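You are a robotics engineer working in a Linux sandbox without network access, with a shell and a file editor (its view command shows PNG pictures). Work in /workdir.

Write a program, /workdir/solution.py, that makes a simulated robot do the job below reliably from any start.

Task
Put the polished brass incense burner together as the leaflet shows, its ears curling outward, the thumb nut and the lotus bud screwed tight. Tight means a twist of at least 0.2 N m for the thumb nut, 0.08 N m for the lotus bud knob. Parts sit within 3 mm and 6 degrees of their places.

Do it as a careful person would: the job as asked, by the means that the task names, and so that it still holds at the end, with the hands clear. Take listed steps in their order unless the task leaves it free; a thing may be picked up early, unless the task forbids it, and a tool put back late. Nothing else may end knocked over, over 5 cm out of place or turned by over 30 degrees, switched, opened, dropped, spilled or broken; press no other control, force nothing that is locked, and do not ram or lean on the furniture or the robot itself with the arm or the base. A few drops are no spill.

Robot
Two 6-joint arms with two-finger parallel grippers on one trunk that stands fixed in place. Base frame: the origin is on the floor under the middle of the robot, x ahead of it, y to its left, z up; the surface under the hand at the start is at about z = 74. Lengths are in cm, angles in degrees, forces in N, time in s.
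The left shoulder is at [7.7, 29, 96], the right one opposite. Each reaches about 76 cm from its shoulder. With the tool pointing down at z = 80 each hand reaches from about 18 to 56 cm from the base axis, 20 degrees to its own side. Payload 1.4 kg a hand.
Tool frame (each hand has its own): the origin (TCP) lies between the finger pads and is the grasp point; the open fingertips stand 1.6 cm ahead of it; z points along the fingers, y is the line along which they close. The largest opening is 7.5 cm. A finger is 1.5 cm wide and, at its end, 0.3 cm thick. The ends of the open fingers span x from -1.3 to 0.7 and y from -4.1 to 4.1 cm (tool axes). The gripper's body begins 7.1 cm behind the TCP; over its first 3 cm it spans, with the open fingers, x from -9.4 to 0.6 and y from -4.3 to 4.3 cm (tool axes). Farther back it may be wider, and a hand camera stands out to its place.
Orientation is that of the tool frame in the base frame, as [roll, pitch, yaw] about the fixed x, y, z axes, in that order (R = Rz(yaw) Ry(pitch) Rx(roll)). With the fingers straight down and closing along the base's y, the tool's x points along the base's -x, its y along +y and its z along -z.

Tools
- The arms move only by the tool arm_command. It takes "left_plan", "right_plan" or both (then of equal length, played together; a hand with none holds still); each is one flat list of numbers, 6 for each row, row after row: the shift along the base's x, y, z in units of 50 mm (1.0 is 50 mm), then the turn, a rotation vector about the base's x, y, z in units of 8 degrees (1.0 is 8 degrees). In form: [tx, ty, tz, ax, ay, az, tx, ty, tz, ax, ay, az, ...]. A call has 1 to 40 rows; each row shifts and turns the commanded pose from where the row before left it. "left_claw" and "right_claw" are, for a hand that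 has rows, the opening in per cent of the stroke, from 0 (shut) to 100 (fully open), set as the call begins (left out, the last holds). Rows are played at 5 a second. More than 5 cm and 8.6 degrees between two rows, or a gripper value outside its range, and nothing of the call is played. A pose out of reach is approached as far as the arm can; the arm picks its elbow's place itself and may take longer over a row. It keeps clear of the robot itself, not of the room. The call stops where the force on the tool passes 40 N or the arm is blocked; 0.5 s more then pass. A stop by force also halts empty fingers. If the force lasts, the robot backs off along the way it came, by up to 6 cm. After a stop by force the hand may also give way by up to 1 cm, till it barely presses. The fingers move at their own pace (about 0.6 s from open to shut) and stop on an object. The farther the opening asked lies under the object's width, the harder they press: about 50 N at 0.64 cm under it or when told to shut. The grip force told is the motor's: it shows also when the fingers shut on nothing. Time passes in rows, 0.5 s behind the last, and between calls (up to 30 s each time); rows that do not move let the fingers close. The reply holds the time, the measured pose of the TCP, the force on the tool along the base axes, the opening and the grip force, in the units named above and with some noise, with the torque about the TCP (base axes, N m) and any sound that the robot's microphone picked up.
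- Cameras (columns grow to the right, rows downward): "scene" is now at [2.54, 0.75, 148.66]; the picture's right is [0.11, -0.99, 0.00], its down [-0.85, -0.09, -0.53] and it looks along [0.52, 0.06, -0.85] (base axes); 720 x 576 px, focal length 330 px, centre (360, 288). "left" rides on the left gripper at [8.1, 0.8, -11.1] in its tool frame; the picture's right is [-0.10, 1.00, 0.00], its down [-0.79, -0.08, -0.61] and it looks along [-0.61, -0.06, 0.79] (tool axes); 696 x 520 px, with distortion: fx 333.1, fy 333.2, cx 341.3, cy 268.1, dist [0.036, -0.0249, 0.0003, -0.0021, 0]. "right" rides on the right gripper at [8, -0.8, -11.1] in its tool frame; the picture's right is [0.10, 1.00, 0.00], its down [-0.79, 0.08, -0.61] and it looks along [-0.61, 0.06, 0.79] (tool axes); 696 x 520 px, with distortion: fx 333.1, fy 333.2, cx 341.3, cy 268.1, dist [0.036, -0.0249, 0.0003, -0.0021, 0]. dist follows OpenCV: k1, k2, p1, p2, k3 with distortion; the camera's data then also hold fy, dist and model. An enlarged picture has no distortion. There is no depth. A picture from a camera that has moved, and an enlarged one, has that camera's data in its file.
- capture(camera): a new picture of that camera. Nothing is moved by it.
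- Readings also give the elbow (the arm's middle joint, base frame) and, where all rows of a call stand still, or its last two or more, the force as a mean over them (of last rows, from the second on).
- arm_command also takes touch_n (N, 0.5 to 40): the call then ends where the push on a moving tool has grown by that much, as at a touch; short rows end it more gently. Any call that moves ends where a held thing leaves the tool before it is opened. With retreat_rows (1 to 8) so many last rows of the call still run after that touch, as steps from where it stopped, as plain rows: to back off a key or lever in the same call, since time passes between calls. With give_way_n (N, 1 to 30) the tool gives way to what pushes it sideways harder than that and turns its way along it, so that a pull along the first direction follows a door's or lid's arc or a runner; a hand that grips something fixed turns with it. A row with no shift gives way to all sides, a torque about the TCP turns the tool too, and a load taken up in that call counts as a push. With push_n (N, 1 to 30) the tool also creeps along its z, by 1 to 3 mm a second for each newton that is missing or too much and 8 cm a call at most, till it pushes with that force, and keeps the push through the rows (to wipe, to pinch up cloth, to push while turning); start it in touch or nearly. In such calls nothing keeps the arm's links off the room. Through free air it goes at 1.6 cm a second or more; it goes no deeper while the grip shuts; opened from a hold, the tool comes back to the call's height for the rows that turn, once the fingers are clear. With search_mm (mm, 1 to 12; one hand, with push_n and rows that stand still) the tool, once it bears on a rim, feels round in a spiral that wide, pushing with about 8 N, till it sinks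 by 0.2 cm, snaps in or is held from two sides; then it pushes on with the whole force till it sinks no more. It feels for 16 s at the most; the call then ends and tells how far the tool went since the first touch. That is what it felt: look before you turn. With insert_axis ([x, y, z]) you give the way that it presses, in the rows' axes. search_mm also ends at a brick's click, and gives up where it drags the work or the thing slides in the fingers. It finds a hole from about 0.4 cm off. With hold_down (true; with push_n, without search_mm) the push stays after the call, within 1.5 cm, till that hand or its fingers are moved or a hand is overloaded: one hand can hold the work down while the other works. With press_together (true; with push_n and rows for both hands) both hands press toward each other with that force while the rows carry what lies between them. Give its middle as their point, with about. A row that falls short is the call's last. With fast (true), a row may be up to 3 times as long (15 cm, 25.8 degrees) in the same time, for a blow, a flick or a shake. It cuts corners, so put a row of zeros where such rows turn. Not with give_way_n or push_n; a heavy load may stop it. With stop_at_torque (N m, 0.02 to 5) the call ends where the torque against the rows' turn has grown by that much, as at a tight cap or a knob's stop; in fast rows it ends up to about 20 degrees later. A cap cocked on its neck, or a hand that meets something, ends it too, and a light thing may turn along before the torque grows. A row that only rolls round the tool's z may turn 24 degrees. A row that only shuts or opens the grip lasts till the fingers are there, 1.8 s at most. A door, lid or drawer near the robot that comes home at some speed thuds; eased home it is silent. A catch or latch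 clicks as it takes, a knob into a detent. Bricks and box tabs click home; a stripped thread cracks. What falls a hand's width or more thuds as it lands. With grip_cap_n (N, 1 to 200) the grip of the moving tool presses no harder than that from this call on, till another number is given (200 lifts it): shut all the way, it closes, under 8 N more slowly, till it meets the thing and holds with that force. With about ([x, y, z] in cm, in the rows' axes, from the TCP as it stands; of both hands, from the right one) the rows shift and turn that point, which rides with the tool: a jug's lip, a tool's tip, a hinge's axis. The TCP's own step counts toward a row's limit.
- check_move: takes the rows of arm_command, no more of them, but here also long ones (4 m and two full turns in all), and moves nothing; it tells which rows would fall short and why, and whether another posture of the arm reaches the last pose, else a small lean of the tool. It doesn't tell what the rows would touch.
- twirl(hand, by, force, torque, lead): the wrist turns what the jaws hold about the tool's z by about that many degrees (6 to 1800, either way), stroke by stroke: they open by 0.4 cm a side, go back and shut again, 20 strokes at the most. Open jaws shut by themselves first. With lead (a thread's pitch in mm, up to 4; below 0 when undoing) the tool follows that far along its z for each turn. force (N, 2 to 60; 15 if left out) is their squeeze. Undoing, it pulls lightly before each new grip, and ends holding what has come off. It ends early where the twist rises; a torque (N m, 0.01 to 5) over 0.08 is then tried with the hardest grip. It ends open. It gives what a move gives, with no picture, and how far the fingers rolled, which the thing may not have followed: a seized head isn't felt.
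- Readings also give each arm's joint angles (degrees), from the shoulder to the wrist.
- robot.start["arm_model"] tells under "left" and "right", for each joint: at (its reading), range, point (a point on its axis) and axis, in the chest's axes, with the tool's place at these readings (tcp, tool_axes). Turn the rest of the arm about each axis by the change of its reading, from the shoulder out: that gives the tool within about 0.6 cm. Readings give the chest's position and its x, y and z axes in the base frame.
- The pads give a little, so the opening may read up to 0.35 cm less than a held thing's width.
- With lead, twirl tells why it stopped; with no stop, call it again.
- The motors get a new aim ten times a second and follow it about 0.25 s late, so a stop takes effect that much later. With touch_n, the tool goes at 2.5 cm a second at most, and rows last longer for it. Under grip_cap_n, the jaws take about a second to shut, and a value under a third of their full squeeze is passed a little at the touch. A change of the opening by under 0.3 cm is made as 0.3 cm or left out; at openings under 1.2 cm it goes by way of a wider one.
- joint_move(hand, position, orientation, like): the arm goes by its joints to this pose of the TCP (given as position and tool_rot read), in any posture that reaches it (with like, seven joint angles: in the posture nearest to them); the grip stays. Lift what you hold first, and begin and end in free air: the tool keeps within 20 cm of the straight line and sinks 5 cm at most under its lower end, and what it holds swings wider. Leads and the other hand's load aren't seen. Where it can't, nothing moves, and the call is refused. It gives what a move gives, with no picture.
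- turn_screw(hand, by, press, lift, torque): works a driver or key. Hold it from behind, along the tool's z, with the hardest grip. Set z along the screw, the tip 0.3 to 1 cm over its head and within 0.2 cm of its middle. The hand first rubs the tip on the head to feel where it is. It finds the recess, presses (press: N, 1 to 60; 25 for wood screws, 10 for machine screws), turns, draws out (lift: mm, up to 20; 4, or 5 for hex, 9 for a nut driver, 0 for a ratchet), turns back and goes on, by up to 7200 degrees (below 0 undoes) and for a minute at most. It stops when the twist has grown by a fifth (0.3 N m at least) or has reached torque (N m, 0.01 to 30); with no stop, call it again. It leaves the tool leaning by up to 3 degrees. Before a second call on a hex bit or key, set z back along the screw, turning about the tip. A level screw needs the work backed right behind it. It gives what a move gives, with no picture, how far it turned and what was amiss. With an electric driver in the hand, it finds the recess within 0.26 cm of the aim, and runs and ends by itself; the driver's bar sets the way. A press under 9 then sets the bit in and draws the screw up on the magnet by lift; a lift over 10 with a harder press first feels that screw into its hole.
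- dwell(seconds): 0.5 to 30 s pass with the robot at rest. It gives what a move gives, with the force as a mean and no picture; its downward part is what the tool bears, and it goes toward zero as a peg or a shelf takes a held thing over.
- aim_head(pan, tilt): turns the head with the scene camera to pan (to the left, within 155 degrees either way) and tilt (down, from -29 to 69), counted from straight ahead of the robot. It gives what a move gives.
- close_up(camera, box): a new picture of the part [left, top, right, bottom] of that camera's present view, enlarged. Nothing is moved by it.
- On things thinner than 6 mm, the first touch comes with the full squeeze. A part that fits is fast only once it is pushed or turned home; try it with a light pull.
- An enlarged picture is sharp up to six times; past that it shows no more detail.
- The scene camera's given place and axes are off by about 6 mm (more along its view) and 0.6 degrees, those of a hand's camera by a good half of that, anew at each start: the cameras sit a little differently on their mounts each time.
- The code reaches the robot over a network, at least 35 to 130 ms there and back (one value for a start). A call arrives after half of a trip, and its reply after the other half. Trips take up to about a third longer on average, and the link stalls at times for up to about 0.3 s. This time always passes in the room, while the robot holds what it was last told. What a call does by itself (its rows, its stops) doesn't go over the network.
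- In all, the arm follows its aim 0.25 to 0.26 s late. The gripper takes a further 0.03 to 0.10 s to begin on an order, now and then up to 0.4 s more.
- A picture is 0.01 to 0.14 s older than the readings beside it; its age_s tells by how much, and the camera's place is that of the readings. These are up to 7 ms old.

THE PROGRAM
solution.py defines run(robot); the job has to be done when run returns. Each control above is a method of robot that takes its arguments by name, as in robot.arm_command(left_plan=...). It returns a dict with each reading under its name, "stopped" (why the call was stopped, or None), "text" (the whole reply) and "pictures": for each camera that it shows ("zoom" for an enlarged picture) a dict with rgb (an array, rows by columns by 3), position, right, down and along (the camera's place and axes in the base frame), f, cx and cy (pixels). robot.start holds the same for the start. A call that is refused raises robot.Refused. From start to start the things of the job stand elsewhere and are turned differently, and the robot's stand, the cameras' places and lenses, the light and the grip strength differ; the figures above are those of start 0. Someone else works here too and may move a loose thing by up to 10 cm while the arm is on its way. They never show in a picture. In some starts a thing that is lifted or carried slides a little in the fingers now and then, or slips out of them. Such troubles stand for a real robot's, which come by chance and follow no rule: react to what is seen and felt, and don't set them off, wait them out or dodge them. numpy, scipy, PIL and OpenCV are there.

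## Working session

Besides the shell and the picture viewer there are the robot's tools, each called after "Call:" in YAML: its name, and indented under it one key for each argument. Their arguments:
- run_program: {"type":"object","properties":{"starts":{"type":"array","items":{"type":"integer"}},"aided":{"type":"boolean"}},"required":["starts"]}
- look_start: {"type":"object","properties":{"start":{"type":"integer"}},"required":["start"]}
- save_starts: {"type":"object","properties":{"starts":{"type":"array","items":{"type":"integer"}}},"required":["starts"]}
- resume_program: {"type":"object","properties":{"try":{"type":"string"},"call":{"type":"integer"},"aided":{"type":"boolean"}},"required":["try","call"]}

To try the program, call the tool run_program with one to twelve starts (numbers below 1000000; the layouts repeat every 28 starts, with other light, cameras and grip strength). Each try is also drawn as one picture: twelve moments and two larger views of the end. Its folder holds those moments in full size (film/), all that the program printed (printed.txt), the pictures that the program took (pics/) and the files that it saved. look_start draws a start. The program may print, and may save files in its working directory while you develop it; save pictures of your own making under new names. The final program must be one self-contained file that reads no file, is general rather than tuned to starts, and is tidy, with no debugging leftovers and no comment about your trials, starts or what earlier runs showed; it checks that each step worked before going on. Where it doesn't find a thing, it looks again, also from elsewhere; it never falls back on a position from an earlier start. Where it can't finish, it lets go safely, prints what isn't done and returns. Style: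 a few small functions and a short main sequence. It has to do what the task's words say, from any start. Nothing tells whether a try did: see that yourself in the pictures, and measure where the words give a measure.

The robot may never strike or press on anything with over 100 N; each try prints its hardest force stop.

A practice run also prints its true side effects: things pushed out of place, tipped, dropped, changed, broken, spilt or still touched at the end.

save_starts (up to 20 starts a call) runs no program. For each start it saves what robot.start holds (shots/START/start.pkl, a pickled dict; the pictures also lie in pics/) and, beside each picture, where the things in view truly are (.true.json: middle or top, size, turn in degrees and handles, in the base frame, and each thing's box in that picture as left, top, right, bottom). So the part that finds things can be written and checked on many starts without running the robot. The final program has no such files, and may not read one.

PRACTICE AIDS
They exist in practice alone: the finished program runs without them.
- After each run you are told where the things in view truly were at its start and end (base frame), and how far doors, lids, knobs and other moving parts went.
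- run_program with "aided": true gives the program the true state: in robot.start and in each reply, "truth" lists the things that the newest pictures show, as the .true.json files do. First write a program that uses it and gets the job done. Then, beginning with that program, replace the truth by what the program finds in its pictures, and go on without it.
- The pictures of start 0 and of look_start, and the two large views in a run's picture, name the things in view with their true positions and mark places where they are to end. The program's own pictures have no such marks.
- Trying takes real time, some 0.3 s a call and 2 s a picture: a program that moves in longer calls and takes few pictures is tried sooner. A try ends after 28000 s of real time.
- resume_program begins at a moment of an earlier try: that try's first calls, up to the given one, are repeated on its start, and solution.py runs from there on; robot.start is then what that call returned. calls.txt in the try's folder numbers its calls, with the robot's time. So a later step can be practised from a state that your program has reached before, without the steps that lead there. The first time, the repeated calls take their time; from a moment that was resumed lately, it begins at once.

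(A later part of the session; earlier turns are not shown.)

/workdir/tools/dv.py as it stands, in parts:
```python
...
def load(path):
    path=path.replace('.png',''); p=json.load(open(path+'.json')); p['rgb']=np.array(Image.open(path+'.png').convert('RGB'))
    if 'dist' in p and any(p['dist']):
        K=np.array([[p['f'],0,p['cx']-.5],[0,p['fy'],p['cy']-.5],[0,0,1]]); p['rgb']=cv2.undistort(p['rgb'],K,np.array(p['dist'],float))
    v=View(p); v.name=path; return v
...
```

```bash
cd /workdir && cat tools/dv.py tools/shape.py tools/mont.py; cat tools/f3.py | head -120; ls runs shots/0 shots/0/pics; cat solution.py | tail -80
```

```text
import json,pickle,glob,os,sys
from PIL import Image
for _f in ('kin','vis','parts','devlib'):
    exec(open(f'/workdir/src/{_f}.py').read())
def load(path):
    path=path.replace('.png',''); p=json.load(open(path+'.json')); p['rgb']=np.array(Image.open(path+'.png').convert('RGB'))
    if 'dist' in p and any(p['dist']):
        K=np.array([[p['f'],0,p['cx']-.5],[0,p['fy'],p['cy']-.5],[0,0,1]]); p['rgb']=cv2.undistort(p['rgb'],K,np.array(p['dist'],float))
    v=View(p); v.name=path; return v
def draw(view,bodies,blockers=(),sc=1,flip=False):
    im=cv2.resize(view.rgb.astype(np.uint8),None,fx=sc,fy=sc,interpolation=cv2.INTER_CUBIC)
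    for b in bodies:
        P,D,_=visible(view,b,[*bodies,*blockers],500)
        if len(P)<1: continue
        uv,n,o,s=nearest_edges(view,b,P,D,2.5)
        for p,oo,ss in zip(uv,o,s):
            cv2.circle(im,tuple(np.round(((p+.5)*sc-.5)*16).astype(int)),14,(0,255,255) if abs(oo)<1.5 and ss>.3 else (255,0,255),-1,cv2.LINE_AA,4)
    return im[::-1,::-1] if flip else im
def mont(ims,cols,out='/workdir/v/a.png',sc=1):
    h=max(i.shape[0] for i in ims);w=max(i.shape[1] for i in ims)
    M=np.zeros((h*((len(ims)+cols-1)//cols),w*cols,3),np.uint8)
    for k,i in enumerate(ims): M[k//cols*h:k//cols*h+i.shape[0],k%cols*w:k%cols*w+i.shape[1]]=i
    if sc!=1: M=cv2.resize(M,None,fx=sc,fy=sc,interpolation=cv2.INTER_AREA)
    Image.fromarray(M).save(out)
def swing(view,shift):
    view.T=view.T.copy(); view.T[:3,:3]=view.T[:3,:3]@Rot.from_rotvec([shift[1]/view.f,-shift[0]/view.f,0]).as_matrix()
def at(x,y,z,yaw=0): return pose([x,y,z],turn([0,0,1],yaw))
import sys; sys.path.insert(0,'/workdir/tools')
from dv import *
def rbox(x,y,z0,z1,r,at=0.):
    def ring(d,z):
        a,b=x/2-d,y/2-d
        return [(at+i*a,j*b,z) for i,j in((1,1),(-1,1),(-1,-1),(1,-1))]
    return capped([ring(0,z0),ring(0,z1-r),ring(r*.15,z1-r*.5),ring(r*.5,z1-r*.15),ring(r,z1)])
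def slot(x,y,z,at=0.):
    return box(x,y,z-.01,z,at)[2:]
def mouth(x,y,z,at=0.):
    b=box(x,y,z-.002,z,at); return b[1:]
def coarse(v,b,others=(),deg=8,yaws=(0,)):
    T=b.T.copy(); best=None
    for y in yaws:
        b.T=T@pose(R=turn([0,0,1],y))
        sh,sc=best_shift(v,b,others,v.f*np.radians(deg))
        if best is None or sc>best[0]: best=(sc,sh,b.T)
    b.T=best[2]
    uv=v.project(apply(b.T,b.mesh.middle))[0]
    a=unit(np.r_[(uv-v.centre)/v.f,1]); c=unit(np.r_[(uv+best[1]-v.centre)/v.f,1])
    v.T=v.T.copy(); v.T[:3,:3]=v.T[:3,:3]@Rot.from_rotvec(np.cross(c,a)).as_matrix()
    return best[0]
def shapefit(make,P,sig,items,reaches=(16,10,6,4,3,2.5,2.5),quiet=False):
    """P dict of params; sig dict name->sigma(cm); items [(view,T)]: each object pose is free"""
    names=[k for k in P if sig.get(k,sig['*'])>0]; P=dict(P); P0=dict(P)
    bodies=[Body(None,T.copy()) for v,T in items]; first=[T.copy() for v,T in items]
    for reach in reaches:
      for it in range(3):
        M=make(P); dM=[(make({**P,k:P[k]+1e-3}).edges[:,:2]-M.edges[:,:2])/1e-3 for k in names]
        n=len(names); N=n+6*len(items); H=np.zeros((N,N)); g=np.zeros(N)
        for i,k in enumerate(names): w=sig.get(k,sig['*'])**-2; H[i,i]=w; g[i]=w*(P0[k]-P[k])
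        rep=[]
        for j,((v,_),b) in enumerate(zip(items,bodies)):
            b.mesh=M; s=n+6*j
            pp=getattr(v,'pr',(1.5,.08)); pr=np.r_[np.ones(3)*pp[0],np.ones(3)*pp[1]]**-2; H[s:s+6,s:s+6]+=np.diag(pr); g[s:s+6]+=pr*difference(b.T,first[j])
            a,c,n1,n2=M.edges.transpose(1,0,2); ray=apply(np.linalg.inv(b.T),v.T[:3,3])-a
            f1,f2=(ray*n1).sum(1)>0,(ray*n2).sum(1)>0; idx=np.nonzero((f1!=f2)|(M.sharp&f1))[0]
            L=np.linalg.norm(v.project(apply(b.T,a[idx]))[0]-v.project(apply(b.T,c[idx]))[0],axis=1); tot=np.cumsum(L)
            t=np.arange(1,tot[-1],max(3,tot[-1]/1200)); i=np.searchsorted(tot,t); fr=((tot[i]-t)/L[i])[:,None]; e=idx[i]
            p=c[e]+(a[e]-c[e])*fr; ok=v.clear(apply(b.T,p),apply(b.T,M.faces)); p,e,fr=p[ok],e[ok],fr[ok]
            uv,nn,off,st=nearest_edges(v,b,p,unit(c[e]-a[e]),reach); X=apply(b.T,p)
            G=np.c_[nn,-((uv-v.centre)*nn).sum(1)/v.f]@v.T[:3,:3].T*(v.f/v.project(X)[1])[:,None]
            J=np.zeros((len(X),N)); J[:,s:s+6]=np.c_[G,np.cross(X-b.T[:3,3],G)]
            Gl=G@b.T[:3,:3]
            for q,d in enumerate(dM): J[:,q]=((d[e,1]+(d[e,0]-d[e,1])*fr)*Gl).sum(1)
            w=st/(1+(2.5*off/reach)**2)/reach**2
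            H+=J.T@(J*w[:,None]); g+=J.T@(w*off); rep.append(np.mean(st*(abs(off)<1.5)))
        st=np.linalg.solve(H,g)
        for i,k in enumerate(names): P[k]+=st[i]
        for j,b in enumerate(bodies): b.T=nudged(b.T,st[n+6*j:n+6*j+6])
    sd=np.sqrt(np.diag(np.linalg.inv(H)))
    if not quiet:
        print('found',np.round(rep,2)); print(', '.join(f'{k}={P[k]:.3f}'+(f'(+-{sd[names.index(k)]:.2f})' if k in names and sd[names.index(k)]>.015 else '') for k in P))
    for b in bodies: b.mesh=make(P)
    return P,bodies
def prof(P,n): return [(P[f'r{i}'],P[f'z{i}']) for i in range(n)]
def pdict(pr): 
    d={}
    for i,(r,z) in enumerate(pr): d[f'r{i}']=r; d[f'z{i}']=z
    return d
import sys
from PIL import Image, ImageDraw
# usage: mont.py out cols scale files...(file[:l,t,r,b])
out,cols,sc=sys.argv[1],int(sys.argv[2]),float(sys.argv[3])
ims=[]
for a in sys.argv[4:]:
    p=a.split(':'); im=Image.open(p[0]).convert('RGB')
    if len(p)>1: im=im.crop(tuple(map(int,p[1].split(','))))
    im=im.resize((int(im.width*sc),int(im.height*sc)),Image.LANCZOS)
    ImageDraw.Draw(im).text((2,2),'/'.join(p[0].split('/')[-3:]).replace('/pics',''),fill=(255,0,255))
    ims.append(im)
w=max(i.width for i in ims);h=max(i.height for i in ims)
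M=Image.new('RGB',(w*cols,h*((len(ims)+cols-1)//cols)))
for k,i in enumerate(ims): M.paste(i,(k%cols*w,k//cols*h))
M.save(out)
import sys; sys.path.insert(0,'/workdir/tools')
from shape import *
log=pickle.load(open('/workdir/runs/005_start13/log.pkl','rb'))
ims=[]
def do(tag,make,P,sig,T,show=(0,1),use=None,extra=()):
    items=[]
    for k,(t,s,r,p) in enumerate([l for l in log if l[0]==tag]):
        if use and k not in use: continue
        v=View(p); b=Body(make(P),T)
        Tt=readpose(r,s); e=np.array([-.5,0,-.7,1.3,-2.9,.5] if s=='left' else [1.,-.6,0,0,5,0.]); 
        v.T=Tt@pose(e[:3],Rot.from_rotvec(np.radians(e[3:])).as_matrix())@np.linalg.inv(Tt)@v.T
        coarse(v,b,deg=6); fit([v],[b],{v:(1.5,2)},reaches=(24,16,10)); items.append((v,T))
    P,bs=shapefit(make,P,sig,items)
    for k in show: ims.append(draw(items[k][0],[bs[k]],flip=True))
    return P
def plinth(P): return Mesh(box(P['L'],P['W'],0,P['h']),box(P['L2'],P['W2'],P['h'],P['h2']),box(P['px'],P['py'],P['h2'],P['hs']),lathe([(0,P['hs']),(P['r'],P['hs']),(P['r'],P['top']-.1),(P['r']-.08,P['top']),(0,P['top'])],16))
def stem(P): return Mesh(lathe([(0,0),(P['R'],0),(P['R'],P['h0']),(P['r1'],P['h1']),(P['r1'],P['h2']-.1),(P['r2'],P['h2']),(P['r2'],P['h3']),(P['r4'],P['h4']),(P['r4'],P['h5']),(P['rt'],P['h6']),(P['rt'],P['H']),(0,P['H'])]),mouth(P['sx'],P['sy'],P['H']+.005))
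def bowl(P):
    pr=[(0,0)]+[(P[f'r{i}'],z) for i,z in enumerate((0,.4,1.,1.7,2.3,2.9,3.5,4.1,4.7))]+[(P['rn'],P['hn']),(P['rn'],P['H']),(P['ri'],P['H']),(P['ri'],P['hi']),(5.4,3),(4.2,1.2),(2,.6),(0,.6)]
    lug=[box(P['lx'],P['ly'],P['l0'],P['l1'],s*(P['lo']-P['lx']/2)) for s in(1,-1)]+[mouth(P['sx'],P['sy'],P['l1']+.005,s*P['so']) for s in(1,-1)]
    return Mesh(lathe(pr),*lug)
def lid(P):
    pr=[(0,0),(P['rl'],0),(P['rl'],P['h0']),(P['R'],P['h0']),(P['R'],P['h1']),(P['rd'],P['hd'])]+[(P[f'r{i}'],z) for i,z in enumerate((1.7,2.1,2.4,2.7,3.,3.3))]+[(P['rb'],P['hb']),(P['rb'],P['H']),(P['rs'],P['H']),(P['rs'],P['top']-.08),(P['rs']-.07,P['top']),(0,P['top'])]
    return Mesh(lathe(pr))
def bud(P):
    pr=[(0,0),(P['rb'],0),(P['rb'],P['h0']),(P['rn'],P['hn'])]+[(P[f'r{i}'],z) for i,z in enumerate((1.1,1.4,1.7,2.,2.3,2.6,3.,3.5))]+[(0,P['H'])]
    return Mesh(lathe(pr))
def nut(P): return Mesh(lathe([(0,0),(P['r'],0),(P['r'],P['h0']),(P['R'],P['h0']),(P['R'],P['h1']),(P['R']*.6,P['H']-.02),(0,P['H'])]))
if __name__=='__main__':
  do('plinth',plinth,dict(L=14,W=10,h=1.4,L2=11.5,W2=7.9,h2=2.1,px=1.2,py=.7,hs=8.3,r=.3,top=10.1),{'*':.2,'L':.01},at(53.3,14.8,74,-67),show=(12,))
  do('stem',stem,dict(R=2.7,h0=.3,r1=1.5,h1=1.2,r2=1.73,h2=1.5,h3=2.65,h4=2.8,r4=1.35,h5=3.5,rt=2.1,h6=3.7,H=4.,sx=1.28,sy=.78),{'*':.1,'R':.005,'H':.005},at(35,37.1,74,-56),show=(1,))
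  do('bowl',bowl,dict(r0=2.2,r1=3.3,r2=4.4,r3=5.3,r4=5.75,r5=5.9,r6=5.8,r7=5.5,r8=5.1,rn=4.7,hn=5.3,H=6.6,ri=4.35,hi=5.3,lx=2.2,ly=1.3,l0=2.2,l1=4.4,lo=7.6,sx=1.1,sy=.7,so=6.7),{'*':.2,'H':.005,'lo':.01,'lx':0},at(55,44.7,74.8,29),show=(0,3))
  do('lid',lid,dict(rl=4.25,h0=.8,R=4.9,h1=1.05,rd=4.4,hd=1.2,r0=4.25,r1=4.0,r2=3.6,r3=3.1,r4=2.4,r5=1.7,rb=1.1,hb=3.6,H=4.8,rs=.25,top=5.7),{'*':.2,'R':.005,'top':.01},at(49.2,-4.9,74.8),show=(0,2))
  do('bud',bud,dict(rb=1.05,h0=.25,rn=.75,hn=.7,r0=1.0,r1=1.25,r2=1.35,r3=1.35,r4=1.25,r5=1.1,r6=.8,r7=.4,H=4.),{'*':.15,'H':.01},at(44.2,-17.5,74.8),show=(1,))
  do('nut',nut,dict(r=.8,h0=1.6,R=1.37,h1=2.9,H=3.),{'*':.15,'H':.01,'R':.02},at(51.6,-16.4,74.8),show=(0,2))
  mont(ims,3,sc=.75)
runs:
002_start0
003_start0
004_start13
005_start13
006_start13
007_start13
008_start13

shots/0:
pics
start.pkl

shots/0/pics:
000_left.json
000_left.png
000_left.true.json
000_right.json
000_right.png
000_right.true.json
000_scene.json
000_scene.png
000_scene.true.json
    X = apply(body.T, points)
    uv, n = np.round(view.project(X)[0] / k).astype(int), view.normals(X, directions @ body.T[:3, :3].T)
    bins = np.round(np.arctan2(n[:, 1], n[:, 0]) * 8 / np.pi).astype(int) % 8
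    r = int(radius / k) + 1
    padded = np.pad(maps, ((0, 0), (r, r + 1), (r, r + 1)))
    score = np.mean([padded[b, v:v + 2 * r + 1, u:u + 2 * r + 1] for b, (u, v) in zip(bins, uv)], 0)
    v, u = np.unravel_index(score.argmax(), score.shape)
    return np.array([u - r, v - r]) * k, float(score.max())


def mouth(x, y, z, at=0.0):
    """The opening of a slot in a face at height z."""
    return box(x, y, z, z + 0.005, at)[1:]


def stud(r, z0, z1):
    return lathe([(0, z0), (r, z0), (r, z1 - 0.1), (r - 0.08, z1), (0, z1)], 16)


PLINTH = Mesh(box(14, 9.95, 0, 1.13), box(11.57, 7.8, 1.13, 2), box(1.14, 0.64, 2, 7.95), stud(0.29, 7.95, 10.05))
STEM = Mesh(lathe([(0, 0), (2.7, 0), (2.7, 0.4), (1.73, 1.5), (1.73, 2.68), (1.34, 2.9), (1.34, 3.5), (2.1, 3.72), (2.1, 4), (0, 4)]),
            mouth(1.27, 0.77, 4))
import pickle
def readpose(r,s):
    return pose(r[s+'_position'],Rot.from_euler('xyz',r[s+'_tool_rot'],degrees=True).as_matrix())
DOWN=np.diag([-1.,1,-1])
def aimed(p,yaw=0,tilt=0):
    return pose(p,turn([0,0,1],yaw)@turn([0,1,0],-tilt)@DOWN)
def rows(A,B,cm=2.5,deg=7,n=None):
    d=B[:3,3]-A[:3,3]; w=np.degrees(Rot.from_matrix(B[:3,:3]@A[:3,:3].T).as_rotvec())
    n=n or int(max(1,np.ceil(np.linalg.norm(d)/cm),np.ceil(np.linalg.norm(w)/deg)))
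    return [float(v) for v in np.r_[d/5,w/8]/n]*n
def err(A,B):
    return np.round(np.r_[B[:3,3]-A[:3,3],np.degrees(Rot.from_matrix(B[:3,:3]@A[:3,:3].T).as_rotvec())],2)
np.set_printoptions(suppress=True,linewidth=200,precision=2)
class Dev:
    def __init__(s,robot,side):
        s.r=robot; s.s=side; s.C=readpose(robot.start,side); s.last=robot.start
    def go(s,G,claw=None,cm=2.5,deg=7,n=None,**k):
        if claw is not None: k[s.s+'_claw']=claw
        r=s.r.arm_command(**{s.s+'_plan':rows(s.C,G,cm,deg,n)},**k); s.C=G.copy(); s.last=r
        bad=[l for l in r['text'].split('\n') if not any(l.startswith(p) for p in('left_','right_','chest','head','time','left joints','right joints'))]
        print(s.s,r['time_s'],G[:3,3],err(G,readpose(r,s.s)),r[s.s+'_ft_force'],r[s.s+'_finger_gap'],r[s.s+'_gripper_force'],r['stopped'] or '',bad or '')
        if r['stopped'] or any('reach' in b for b in bad): s.C=readpose(r,s.s)
        return r
    def camT(s):
        y=.8 if s.s=='left' else -.8
        return np.array([8.1,y,-11.1])
    def view(s,P,az,tilt,dist,off=14):
        G=aimed([0,0,0],az,tilt); R=G[:3,:3]
        d=R@turn([0,1,0],-37+off)@np.array([0,0,1.])
        G[:3,3]=np.array(P)-d*dist-R@s.camT()
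        return G
def snap(robot,cam,P,size,full=None):
    p=full or robot.capture(camera=cam)['pictures'][cam]
    d=np.array(P)-p['position']; z=d@p['along']
    u=p['cx']+p['f']*(d@p['right'])/z; v=p['cy']+p['f']*(d@p['down'])/z
    H,W=p['rgb'].shape[:2]; h=max(H/12,size/2*p['f']/z); w=h*W/H
    u=np.clip(u,w,W-w); v=np.clip(v,h,H-h)
    return robot.close_up(camera=cam,box=[int(u-w),int(v-h),int(u+w),int(v+h)])
def truth(r,key,i=0):
    return [t for t in r['truth'] if key in t['name']][i]
def zoom(robot,A,P,size):
    T=readpose(A.last,A.s); sg=1 if A.s=='left' else -1
    M=np.array([[-.1*sg,1,0],[-.79,-.08*sg,-.61],[-.61,-.06*sg,.79]])
    d=M@(apply(np.linalg.inv(T),P)-A.camT())
    u,v=341+333*d[0]/d[2],268+333*d[1]/d[2]; h=min(260,max(44,size/2*333/d[2])); w=h*696/520
    u=np.clip(u,w,696-w); v=np.clip(v,h,520-h)
    return robot.close_up(camera=A.s,box=[int(u-w),int(v-h),int(u+w),int(v+h)])
def run(robot):
    L=Dev(robot,'left'); R=Dev(robot,'right'); robot.aim_head(pan=0,tilt=62)
    L.go(aimed([26,32,98],0))
    for az,tilt,roll in((0,0,0),):
        G=aimed([36,-4,92],100,0); R.go(aimed([30,-15,96],50)); R.go(G,claw=0)
    for az,tilt in((-40,55),(-10,50),(-70,55)):
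        P=[36,-4,94]; L.go(L.view(P,az,tilt,24,14)); zoom(robot,L,P,14)
    R.go(aimed([36,-4,92],10,0))
    zoom(robot,L,P,14)
    for c in (0,15,40,100):
        R.go(R.C,claw=c,n=4); robot.close_up(camera='right',box=[170,130,520,392])
```

View /workdir/start0/pics/000_scene.png

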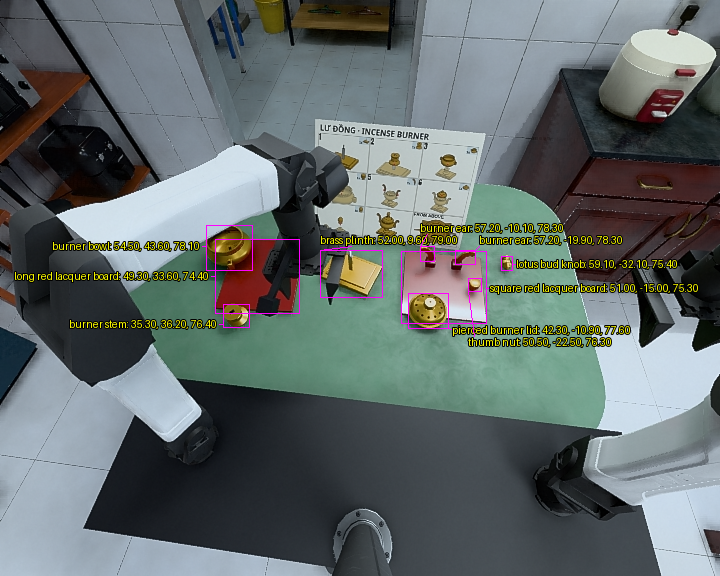

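```bash
cd /workdir && ls runs/002_start0/pics runs/005_start13/pics runs/006_start13/pics | grep -v json | tr '\n' ' '; ls v; python3 -c "
import pickle
for n in ('005','006'):
    log=pickle.load(open(f'runs/{n}_start13/log.pkl','rb')); print(n,[(i,l[0],l[1]) for i,l in enumerate(log)])
import json
for s in range(14):
    t=json.load(open(f'shots/{s}/pics/000_scene.true.json'))
    t=t if isinstance(t,list) else t.get('things',t)
    print(s,[(x['name'].split()[-1][:4],[round(c) for c in x['centre']][:2]) for x in t if 'centre' in x])
"
```

```text
runs/002_start0/pics: 000_left.png 000_right.png 000_scene.png 003_scene.png 004_zoom.png 005_zoom.png 006_zoom.png 007_zoom.png 008_zoom.png 009_zoom.png 010_zoom.png 011_zoom.png  runs/005_start13/pics: 000_left.png 000_right.png 000_scene.png 002_zoom.png 004_zoom.png 006_zoom.png 009_zoom.png 011_zoom.png 013_zoom.png 016_zoom.png 018_zoom.png 020_zoom.png 023_zoom.png 025_zoom.png 027_zoom.png 029_zoom.png 032_zoom.png 036_zoom.png 041_zoom.png 046_zoom.png 051_zoom.png 056_zoom.png 060_zoom.png 065_zoom.png 070_zoom.png 074_zoom.png 079_zoom.png 086_zoom.png 090_zoom.png 095_zoom.png 099_zoom.png 104_zoom.png 109_zoom.png 113_zoom.png 118_zoom.png 123_zoom.png 128_zoom.png 132_zoom.png 137_zoom.png 142_zoom.png 146_zoom.png 151_zoom.png 155_zoom.png  runs/006_start13/pics: 000_left.png 000_right.png 000_scene.png 003_scene.png 004_zoom.png 006_scene.png 007_zoom.png 011_zoom.png 013_zoom.png 016_zoom.png 019_zoom.png 027_zoom.png 030_zoom.png 035_zoom.png 038_zoom.png 040_zoom.png 043_zoom.png 045_zoom.png 047_zoom.png 049_zoom.png 051_zoom.png 054_zoom.png 056_zoom.png 058_zoom.png 061_zoom.png 063_zoom.png 066_zoom.png 068_zoom.png 073_zoom.png 075_zoom.png 077_zoom.png 080_zoom.png 082_zoom.png 084_zoom.png 086_zoom.png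 088_zoom.png 091_zoom.png 093_zoom.png 096_zoom.png 098_zoom.png 101_zoom.png 103_zoom.png 105_scene.png 106_zoom.png a.png
b.png
005 [(0, 'plinth', 'left'), (1, 'plinth', 'left'), (2, 'plinth', 'left'), (3, 'plinth', 'left'), (4, 'plinth', 'left'), (5, 'plinth', 'left'), (6, 'plinth', 'left'), (7, 'plinth', 'left'), (8, 'plinth', 'left'), (9, 'plinth', 'left'), (10, 'plinth', 'left'), (11, 'plinth', 'left'), (12, 'plinth', 'left'), (13, 'plinth', 'left'), (14, 'stem', 'left'), (15, 'stem', 'left'), (16, 'stem', 'left'), (17, 'stem', 'left'), (18, 'stem', 'left'), (19, 'bowl', 'left'), (20, 'bowl', 'left'), (21, 'bowl', 'left'), (22, 'bowl', 'left'), (23, 'bowl', 'left'), (24, 'plinth', 'right'), (25, 'plinth', 'right'), (26, 'plinth', 'right'), (27, 'lid', 'right'), (28, 'lid', 'right'), (29, 'lid', 'right'), (30, 'lid', 'right'), (31, 'bud', 'right'), (32, 'bud', 'right'), (33, 'bud', 'right'), (34, 'nut', 'right'), (35, 'nut', 'right'), (36, 'nut', 'right'), (37, 'ear', 'right'), (38, 'ear', 'right'), (39, 'ear', 'right')]
006 [(0, 'plinth', 'left'), (1, 'plinth', 'left'), (2, 'plinth', 'left'), (3, 'plinth', 'left'), (4, 'plinth', 'left'), (5, 'plinth', 'left'), (6, 'plinth', 'left'), (7, 'plinth', 'left'), (8, 'plinth', 'left'), (9, 'plinth', 'left'), (10, 'plinth', 'left'), (11, 'plinth', 'left'), (12, 'plinth', 'left'), (13, 'plinth', 'left'), (14, 'plinth', 'right'), (15, 'plinth', 'right'), (16, 'plinth', 'right'), (17, 'plinth', 'right'), (18, 'plinth', 'right'), (19, 'plinth', 'right'), (20, 'plinth', 'right'), (21, 'plinth', 'right'), (22, 'plinth', 'right'), (23, 'plinth', 'right'), (24, 'plinth', 'right'), (25, 'plinth', 'right'), (26, 'plinth', 'right'), (27, 'plinth', 'right')]
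0 [('plin', [52, 10]), ('stem', [35, 36]), ('bowl', [54, 44]), ('ear', [57, -10]), ('ear', [57, -20]), ('lid', [42, -11]), ('nut', [50, -22]), ('knob', [59, -32]), ('boar', [49, 34]), ('boar', [51, -15])]
1 [('plin', [54, 16]), ('stem', [38, 34]), ('bowl', [54, 48]), ('ear', [57, -5]), ('ear', [57, -15]), ('lid', [45, -4]), ('nut', [50, -18]), ('knob', [42, -14]), ('boar', [49, 38]), ('boar', [51, -10]), ('leaf', [76, 8])]
2 [('plin', [53, 6]), ('stem', [37, 29]), ('bowl', [55, 32]), ('ear', [57, -10]), ('ear', [57, -20]), ('lid', [47, -11]), ('nut', [46, -32]), ('knob', [45, -20]), ('boar', [51, 32]), ('boar', [51, -15])]
3 [('plin', [51, 17]), ('stem', [46, 48]), ('bowl', [58, 42]), ('ear', [57, 0]), ('ear', [57, -10]), ('lid', [47, -1]), ('nut', [50, -14]), ('knob', [42, -10]), ('boar', [54, 42]), ('boar', [51, -5])]
4 [('plin', [52, 15]), ('stem', [41, 39]), ('bowl', [56, 37]), ('ear', [58, -5]), ('ear', [57, -15]), ('lid', [46, -8]), ('nut', [51, -18]), ('knob', [42, -19]), ('boar', [52, 37]), ('boar', [52, -10]), ('leaf', [76, 18])]
5 [('plin', [52, 8]), ('stem', [37, 36]), ('bowl', [56, 30]), ('ear', [57, -11]), ('ear', [57, -21]), ('lid', [43, -9]), ('nut', [53, -20]), ('knob', [45, -20]), ('boar', [52, 30]), ('boar', [51, -15])]
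6 [('plin', [51, 3]), ('stem', [42, 23]), ('bowl', [61, 29]), ('ear', [57, -20]), ('ear', [57, -30]), ('lid', [43, -23]), ('nut', [50, -32]), ('knob', [46, -35]), ('boar', [52, 24]), ('boar', [51, -25])]
7 [('plin', [52, 15]), ('stem', [43, 42]), ('ear', [59, -6]), ('ear', [59, -16]), ('lid', [49, -7]), ('nut', [54, -18]), ('knob', [48, -16]), ('boar', [52, 38])]
8 [('plin', [52, 3]), ('stem', [40, 33]), ('bowl', [54, 34]), ('ear', [57, -15]), ('ear', [58, -25]), ('lid', [42, -15]), ('nut', [46, -28]), ('knob', [52, -21]), ('boar', [49, 27]), ('boar', [51, -20])]
9 [('plin', [54, 9]), ('stem', [42, 32]), ('bowl', [59, 27]), ('ear', [57, -10]), ('ear', [57, -20]), ('lid', [42, -12]), ('nut', [51, -21]), ('knob', [53, -14]), ('boar', [52, 32]), ('boar', [51, -15])]
10 [('plin', [54, 13]), ('stem', [41, 37]), ('bowl', [56, 36]), ('ear', [57, -5]), ('ear', [57, -15]), ('lid', [40, -6]), ('nut', [52, -20]), ('knob', [45, -20]), ('boar', [51, -10])]
11 [('plin', [54, 2]), ('stem', [42, 34]), ('bowl', [56, 31]), ('ear', [57, -15]), ('ear', [57, -25]), ('lid', [47, -16]), ('nut', [52, -30]), ('knob', [44, -24]), ('boar', [51, 29]), ('boar', [51, -20])]
12 [('plin', [51, 17]), ('stem', [39, 39]), ('bowl', [55, 41]), ('ear', [57, -5]), ('ear', [57, -14]), ('lid', [49, -4]), ('nut', [50, -14]), ('knob', [42, -16]), ('boar', [52, 38]), ('boar', [51, -9])]
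13 [('plin', [53, 15]), ('stem', [35, 37]), ('bowl', [55, 45]), ('ear', [57, -5]), ('ear', [57, -15]), ('lid', [49, -5]), ('nut', [52, -16]), ('knob', [44, -18]), ('boar', [52, 39]), ('boar', [51, -10])]
```

```bash
cd /workdir && python3 tools/mont.py v/a.png 3 0.7 runs/002_start0/pics/0{04,05,06,07,08,09,10,11}_zoom.png && python3 tools/mont.py v/b.png 4 0.55 runs/005_start13/pics/{046,051,060,065,070,074,079,104,109,118,123,132,137,146,151,155}_zoom.png
```

```text
(no output)
```

View /workdir/v/a.png

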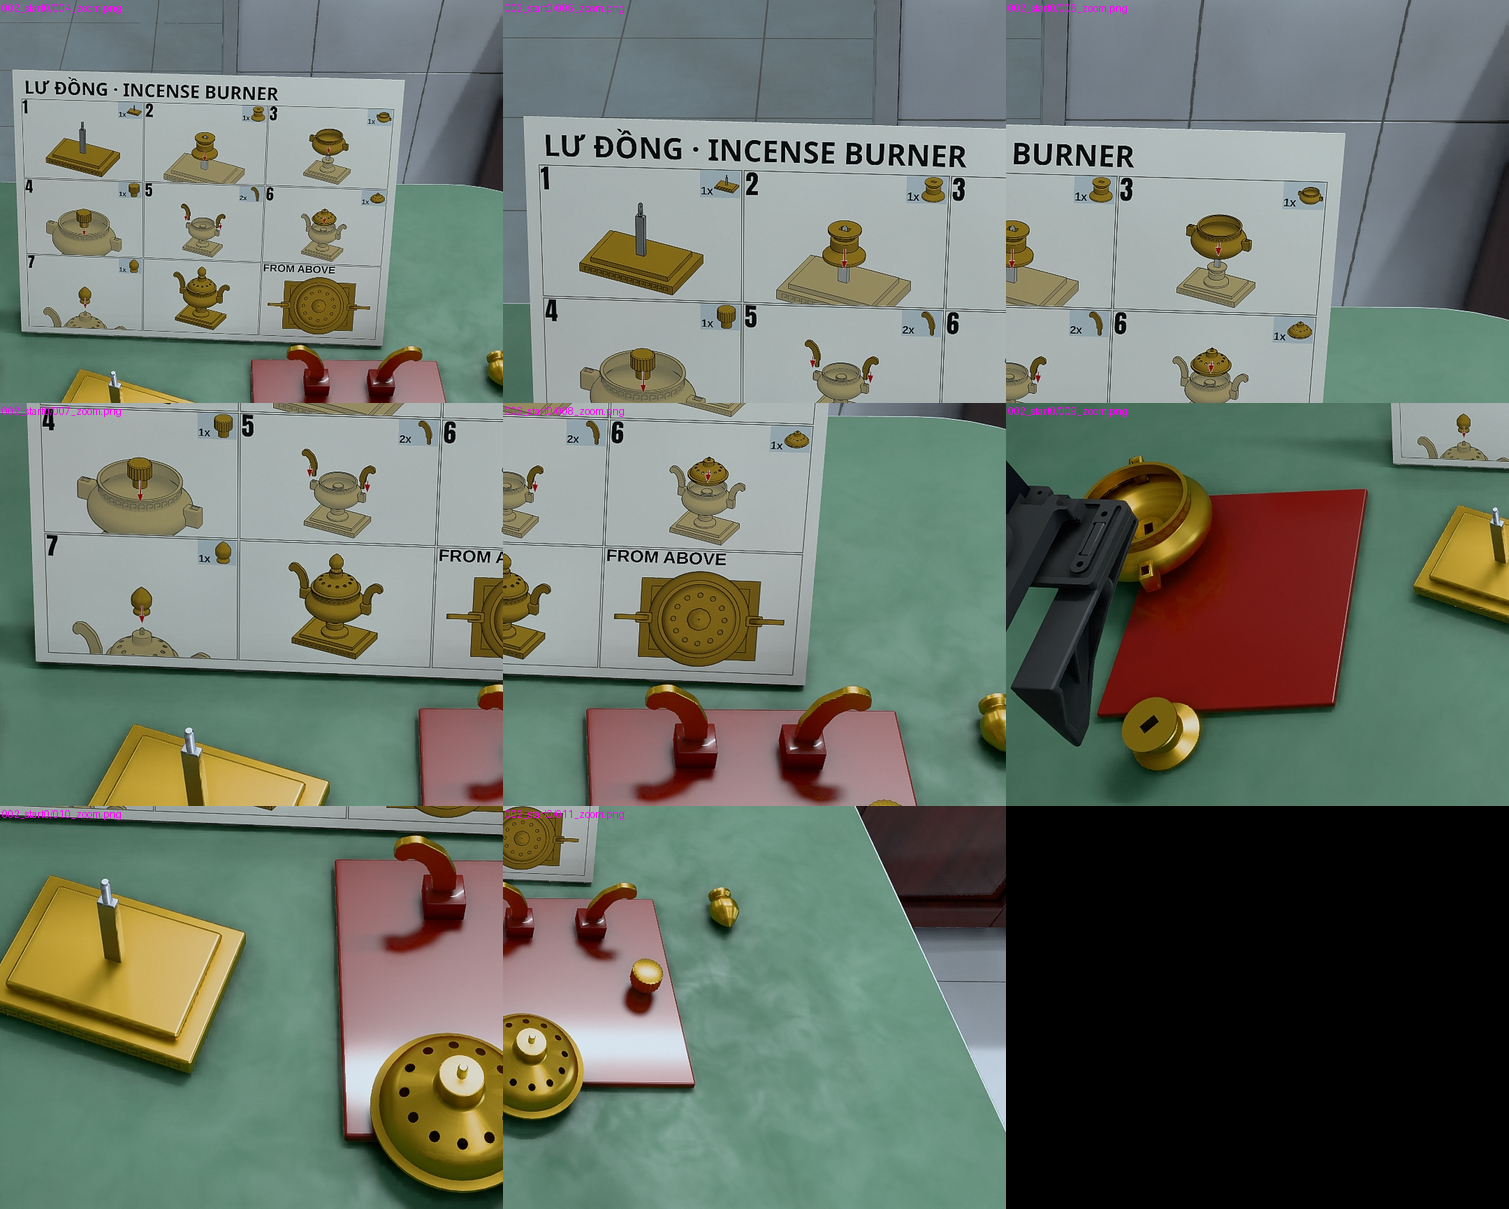

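View /workdir/v/b.png

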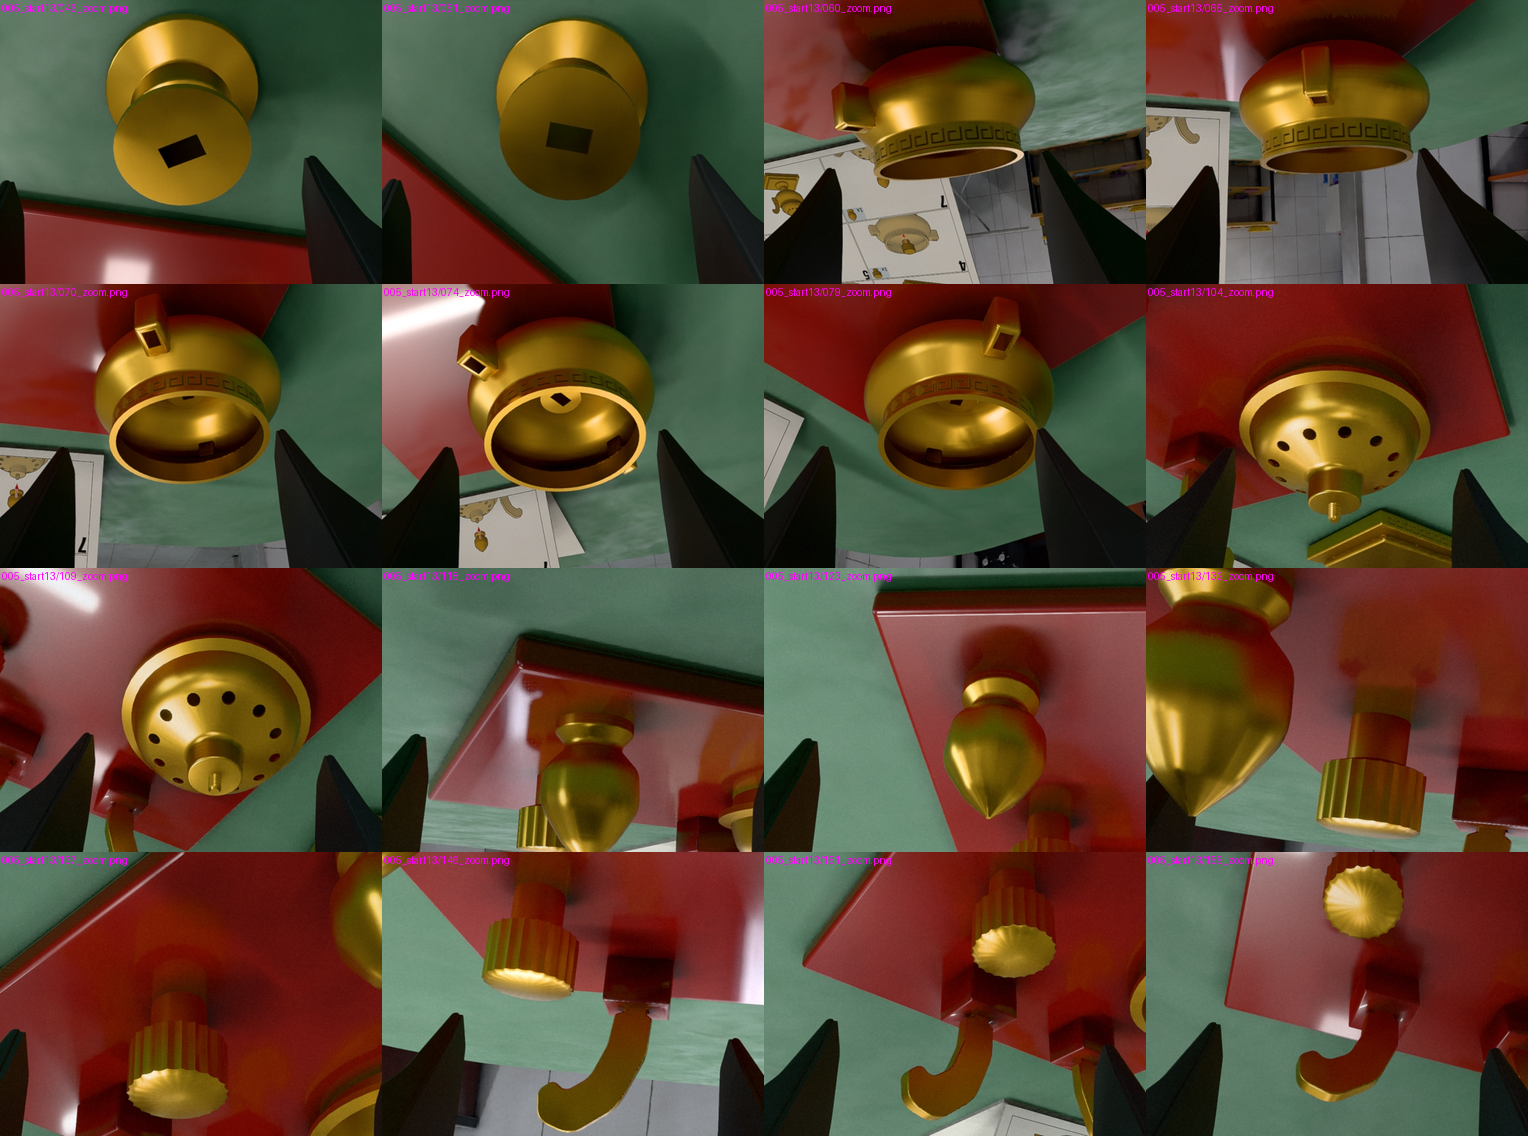

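```bash
cd /workdir && python3 -c "
import pickle,numpy as np
np.set_printoptions(suppress=True,precision=3,linewidth=200)
for n in (0,5):
  s=pickle.load(open(f'shots/{n}/start.pkl','rb'))
  print([k for k in s if k not in('pictures',)], s['chest position'],s['chest axes'])
  for side in ('left','right'):
    m=s['arm_model'][side]
    for k,v in m.items(): print(side,k,np.array(v).tolist())
    if n: break
for n in range(14):
  s=pickle.load(open(f'shots/{n}/start.pkl','rb')); p=s['pictures']
  print(n,s['chest position'],s['left_position'],s['right_position'],round(p['scene']['f']),p['scene']['position'],round(p['left']['f']),round(p['right']['f']), s['head pan, tilt'])
"; sed -n 1,12p runs/007_start13/calls.txt | cut -c1-250
```

```text
['stopped', 'text', 'time_s', 'left_position', 'left_tool_rot', 'left_ft_force', 'left_torque', 'left_finger_gap', 'left_gripper_force', 'left_joint angles', 'left_elbow', 'right_position', 'right_tool_rot', 'right_ft_force', 'right_torque', 'right_finger_gap', 'right_gripper_force', 'right_joint angles', 'right_elbow', 'chest position', 'chest axes', 'head pan, tilt', 'arm_model'] [0.02, 0.0, 95.98] [[1.0, 0.0, 0.0], [0.0, 1.0, 0.0], [0.0, 0.0, 1.0]]
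left at [28.93, 12.05, 0.0, 89.62, 78.06, 89.38, 28.87]
left range [[-148.0, 173.0], [-88.0, 118.0], [0.0, 0.0], [2.0, 175.0], [-88.0, 88.0], [2.0, 178.0], [-118.0, 118.0]]
left point [[6.0, 30.0, -4.09], [7.75, 29.03, 0.0], [7.75, 29.03, 0.0], [12.57, 26.37, 25.82], [34.63, 14.17, 26.74], [38.12, 12.25, 19.36], [34.66, 14.12, 15.81]]
left axis [[0.0, 0.0, -1.0], [0.4837, 0.8752, 0.0], [0.0, 0.0, 0.0], [0.4837, 0.8752, 0.0], [0.4837, 0.8752, 0.0], [0.8752, -0.4837, 0.0047], [0.0011, 0.0117, 0.9999]]
left slides [False, False, False, False, False, False, False]
left tcp [30.25, 13.97, 2.72]
left tool_axes [[-1.0, 0.001, 0.0011], [0.001, 0.9999, -0.0117], [-0.0011, -0.0117, -0.9999]]
right at [-29.48, 6.27, 0.0, 92.6, 81.4, 91.07, -29.18]
right range [[-148.0, 173.0], [-88.0, 118.0], [0.0, 0.0], [2.0, 175.0], [-88.0, 88.0], [2.0, 178.0], [-118.0, 118.0]]
right point [[6.0, -30.0, -4.09], [7.74, -30.98, 0.0], [7.74, -30.98, 0.0], [10.25, -32.4, 26.24], [32.13, -44.77, 28.4], [35.54, -46.7, 20.98], [32.05, -44.8, 17.47]]
right axis [[0.0, 0.0, 1.0], [0.4921, 0.8705, 0.0], [0.0, 0.0, 0.0], [0.4921, 0.8705, 0.0], [0.4921, 0.8705, 0.0], [-0.8705, 0.4921, 0.0046], [-0.0131, -0.0139, -0.9998]]
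right slides [False, False, False, False, False, False, False]
right tcp [27.48, -44.96, 4.43]
right tool_axes [[-0.9999, 0.0053, 0.0131], [0.0051, 0.9999, -0.014], [-0.0131, -0.0139, -0.9998]]
['stopped', 'text', 'time_s', 'left_position', 'left_tool_rot', 'left_ft_force', 'left_torque', 'left_finger_gap', 'left_gripper_force', 'left_joint angles', 'left_elbow', 'right_position', 'right_tool_rot', 'right_ft_force', 'right_torque', 'right_finger_gap', 'right_gripper_force', 'right_joint angles', 'right_elbow', 'chest position', 'chest axes', 'head pan, tilt', 'arm_model'] [-0.01, -0.0, 96.0] [[1.0, 0.0, 0.0], [0.0, 1.0, 0.0], [0.0, 0.0, 1.0]]
left at [30.15, 14.05, 0.0, 85.1, 79.89, 90.37, 30.07]
left range [[-148.0, 173.0], [-88.0, 118.0], [0.0, 0.0], [2.0, 175.0], [-88.0, 88.0], [2.0, 178.0], [-118.0, 118.0]]
left point [[6.0, 30.0, -4.09], [7.73, 28.99, 0.0], [7.73, 28.99, 0.0], [13.27, 25.77, 25.61], [35.01, 13.14, 27.64], [38.53, 11.1, 20.3], [35.18, 13.07, 16.71]]
left axis [[0.0, 0.0, -1.0], [0.5023, 0.8647, 0.0], [0.0, 0.0, 0.0], [0.5023, 0.8647, 0.0], [0.5023, 0.8647, 0.0], [0.8646, -0.5022, 0.0166], [-0.0177, 0.0027, 0.9998]]
left slides [False, False, False, False, False, False, False]
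left tcp [31.01, 13.04, 3.53]
left tool_axes [[-0.9998, 0.0014, -0.0177], [0.0014, 1.0, -0.0027], [0.0177, -0.0027, -0.9998]]
0 [0.02, 0.0, 95.98] [30.25, 13.98, 98.72] [27.48, -44.96, 100.43] 330 [  2.54   0.75 148.66] 333 333 [6.0, 58.2]
1 [0.0, -0.01, 96.0] [36.03, 22.11, 96.36] [28.73, -42.63, 101.26] 290 [  3.24   2.8  150.14] 333 333 [19.7, 47.4]
2 [0.0, -0.0, 96.0] [30.94, 12.26, 99.47] [25.94, -46.46, 99.2] 355 [  3.33   1.35 149.71] 333 333 [9.7, 50.3]
3 [0.01, 0.01, 96.0] [34.64, 26.05, 98.5] [28.95, -42.21, 98.25] 332 [  2.88   1.83 149.28] 333 333 [13.8, 53.6]
4 [-0.0, -0.01, 96.03] [34.51, 19.15, 96.33] [27.98, -43.69, 96.06] 373 [  2.87   0.68 149.02] 333 333 [5.2, 55.4]
5 [-0.01, -0.0, 96.0] [31.02, 13.01, 99.56] [26.46, -45.67, 101.24] 366 [  2.58   0.96 148.73] 333 333 [7.7, 57.7]
6 [0.02, 0.01, 95.98] [26.46, 7.12, 96.32] [24.49, -48.49, 96.25] 269 [  1.87   0.77 148.04] 333 333 [6.8, 63.5]
7 [-0.01, 0.0, 95.98] [31.31, 23.56, 100.84] [28.14, -43.08, 98.21] 328 [  3.21   3.   150.2 ] 333 333 [21.0, 46.9]
8 [0.01, 0.0, 96.0] [31.08, 11.91, 96.43] [25.56, -47.29, 96.18] 320 [  3.05   1.35 149.36] 333 333 [10.1, 52.9]
9 [0.01, -0.0, 96.01] [25.67, 9.89, 101.89] [26.35, -45.95, 96.22] 368 [  2.55   1.25 148.76] 333 333 [10.0, 57.5]
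10 [-0.01, -0.0, 96.0] [24.94, 10.84, 102.52] [30.87, -12.67, 99.86] 370 [  2.45   1.37 148.68] 333 333 [11.0, 58.1]
11 [0.01, 0.01, 96.0] [26.07, 8.38, 99.78] [24.83, -47.53, 96.06] 334 [  2.66   1.01 148.84] 333 333 [8.0, 56.9]
12 [-0.0, 0.01, 96.0] [33.45, 21.69, 96.29] [28.61, -42.44, 98.37] 280 [  3.13   0.17 149.3 ] 333 333 [1.3, 53.3]
13 [-0.01, 0.0, 96.01] [33.65, 19.97, 96.4] [28.59, -42.98, 98.81] 284 [  2.65   0.62 148.78] 333 333 [4.9, 57.4]
1 3.4 s arm_command
2 4.8 s arm_command
3 5.5 s arm_command
4 6.3 s arm_command
5 7.0 s arm_command
6 7.8 s arm_command
7 8.6 s arm_command
8 9.3 s arm_command
9 10.1 s arm_command
10 10.9 s arm_command
11 11.7 s arm_command
12 12.5 s arm_command
```

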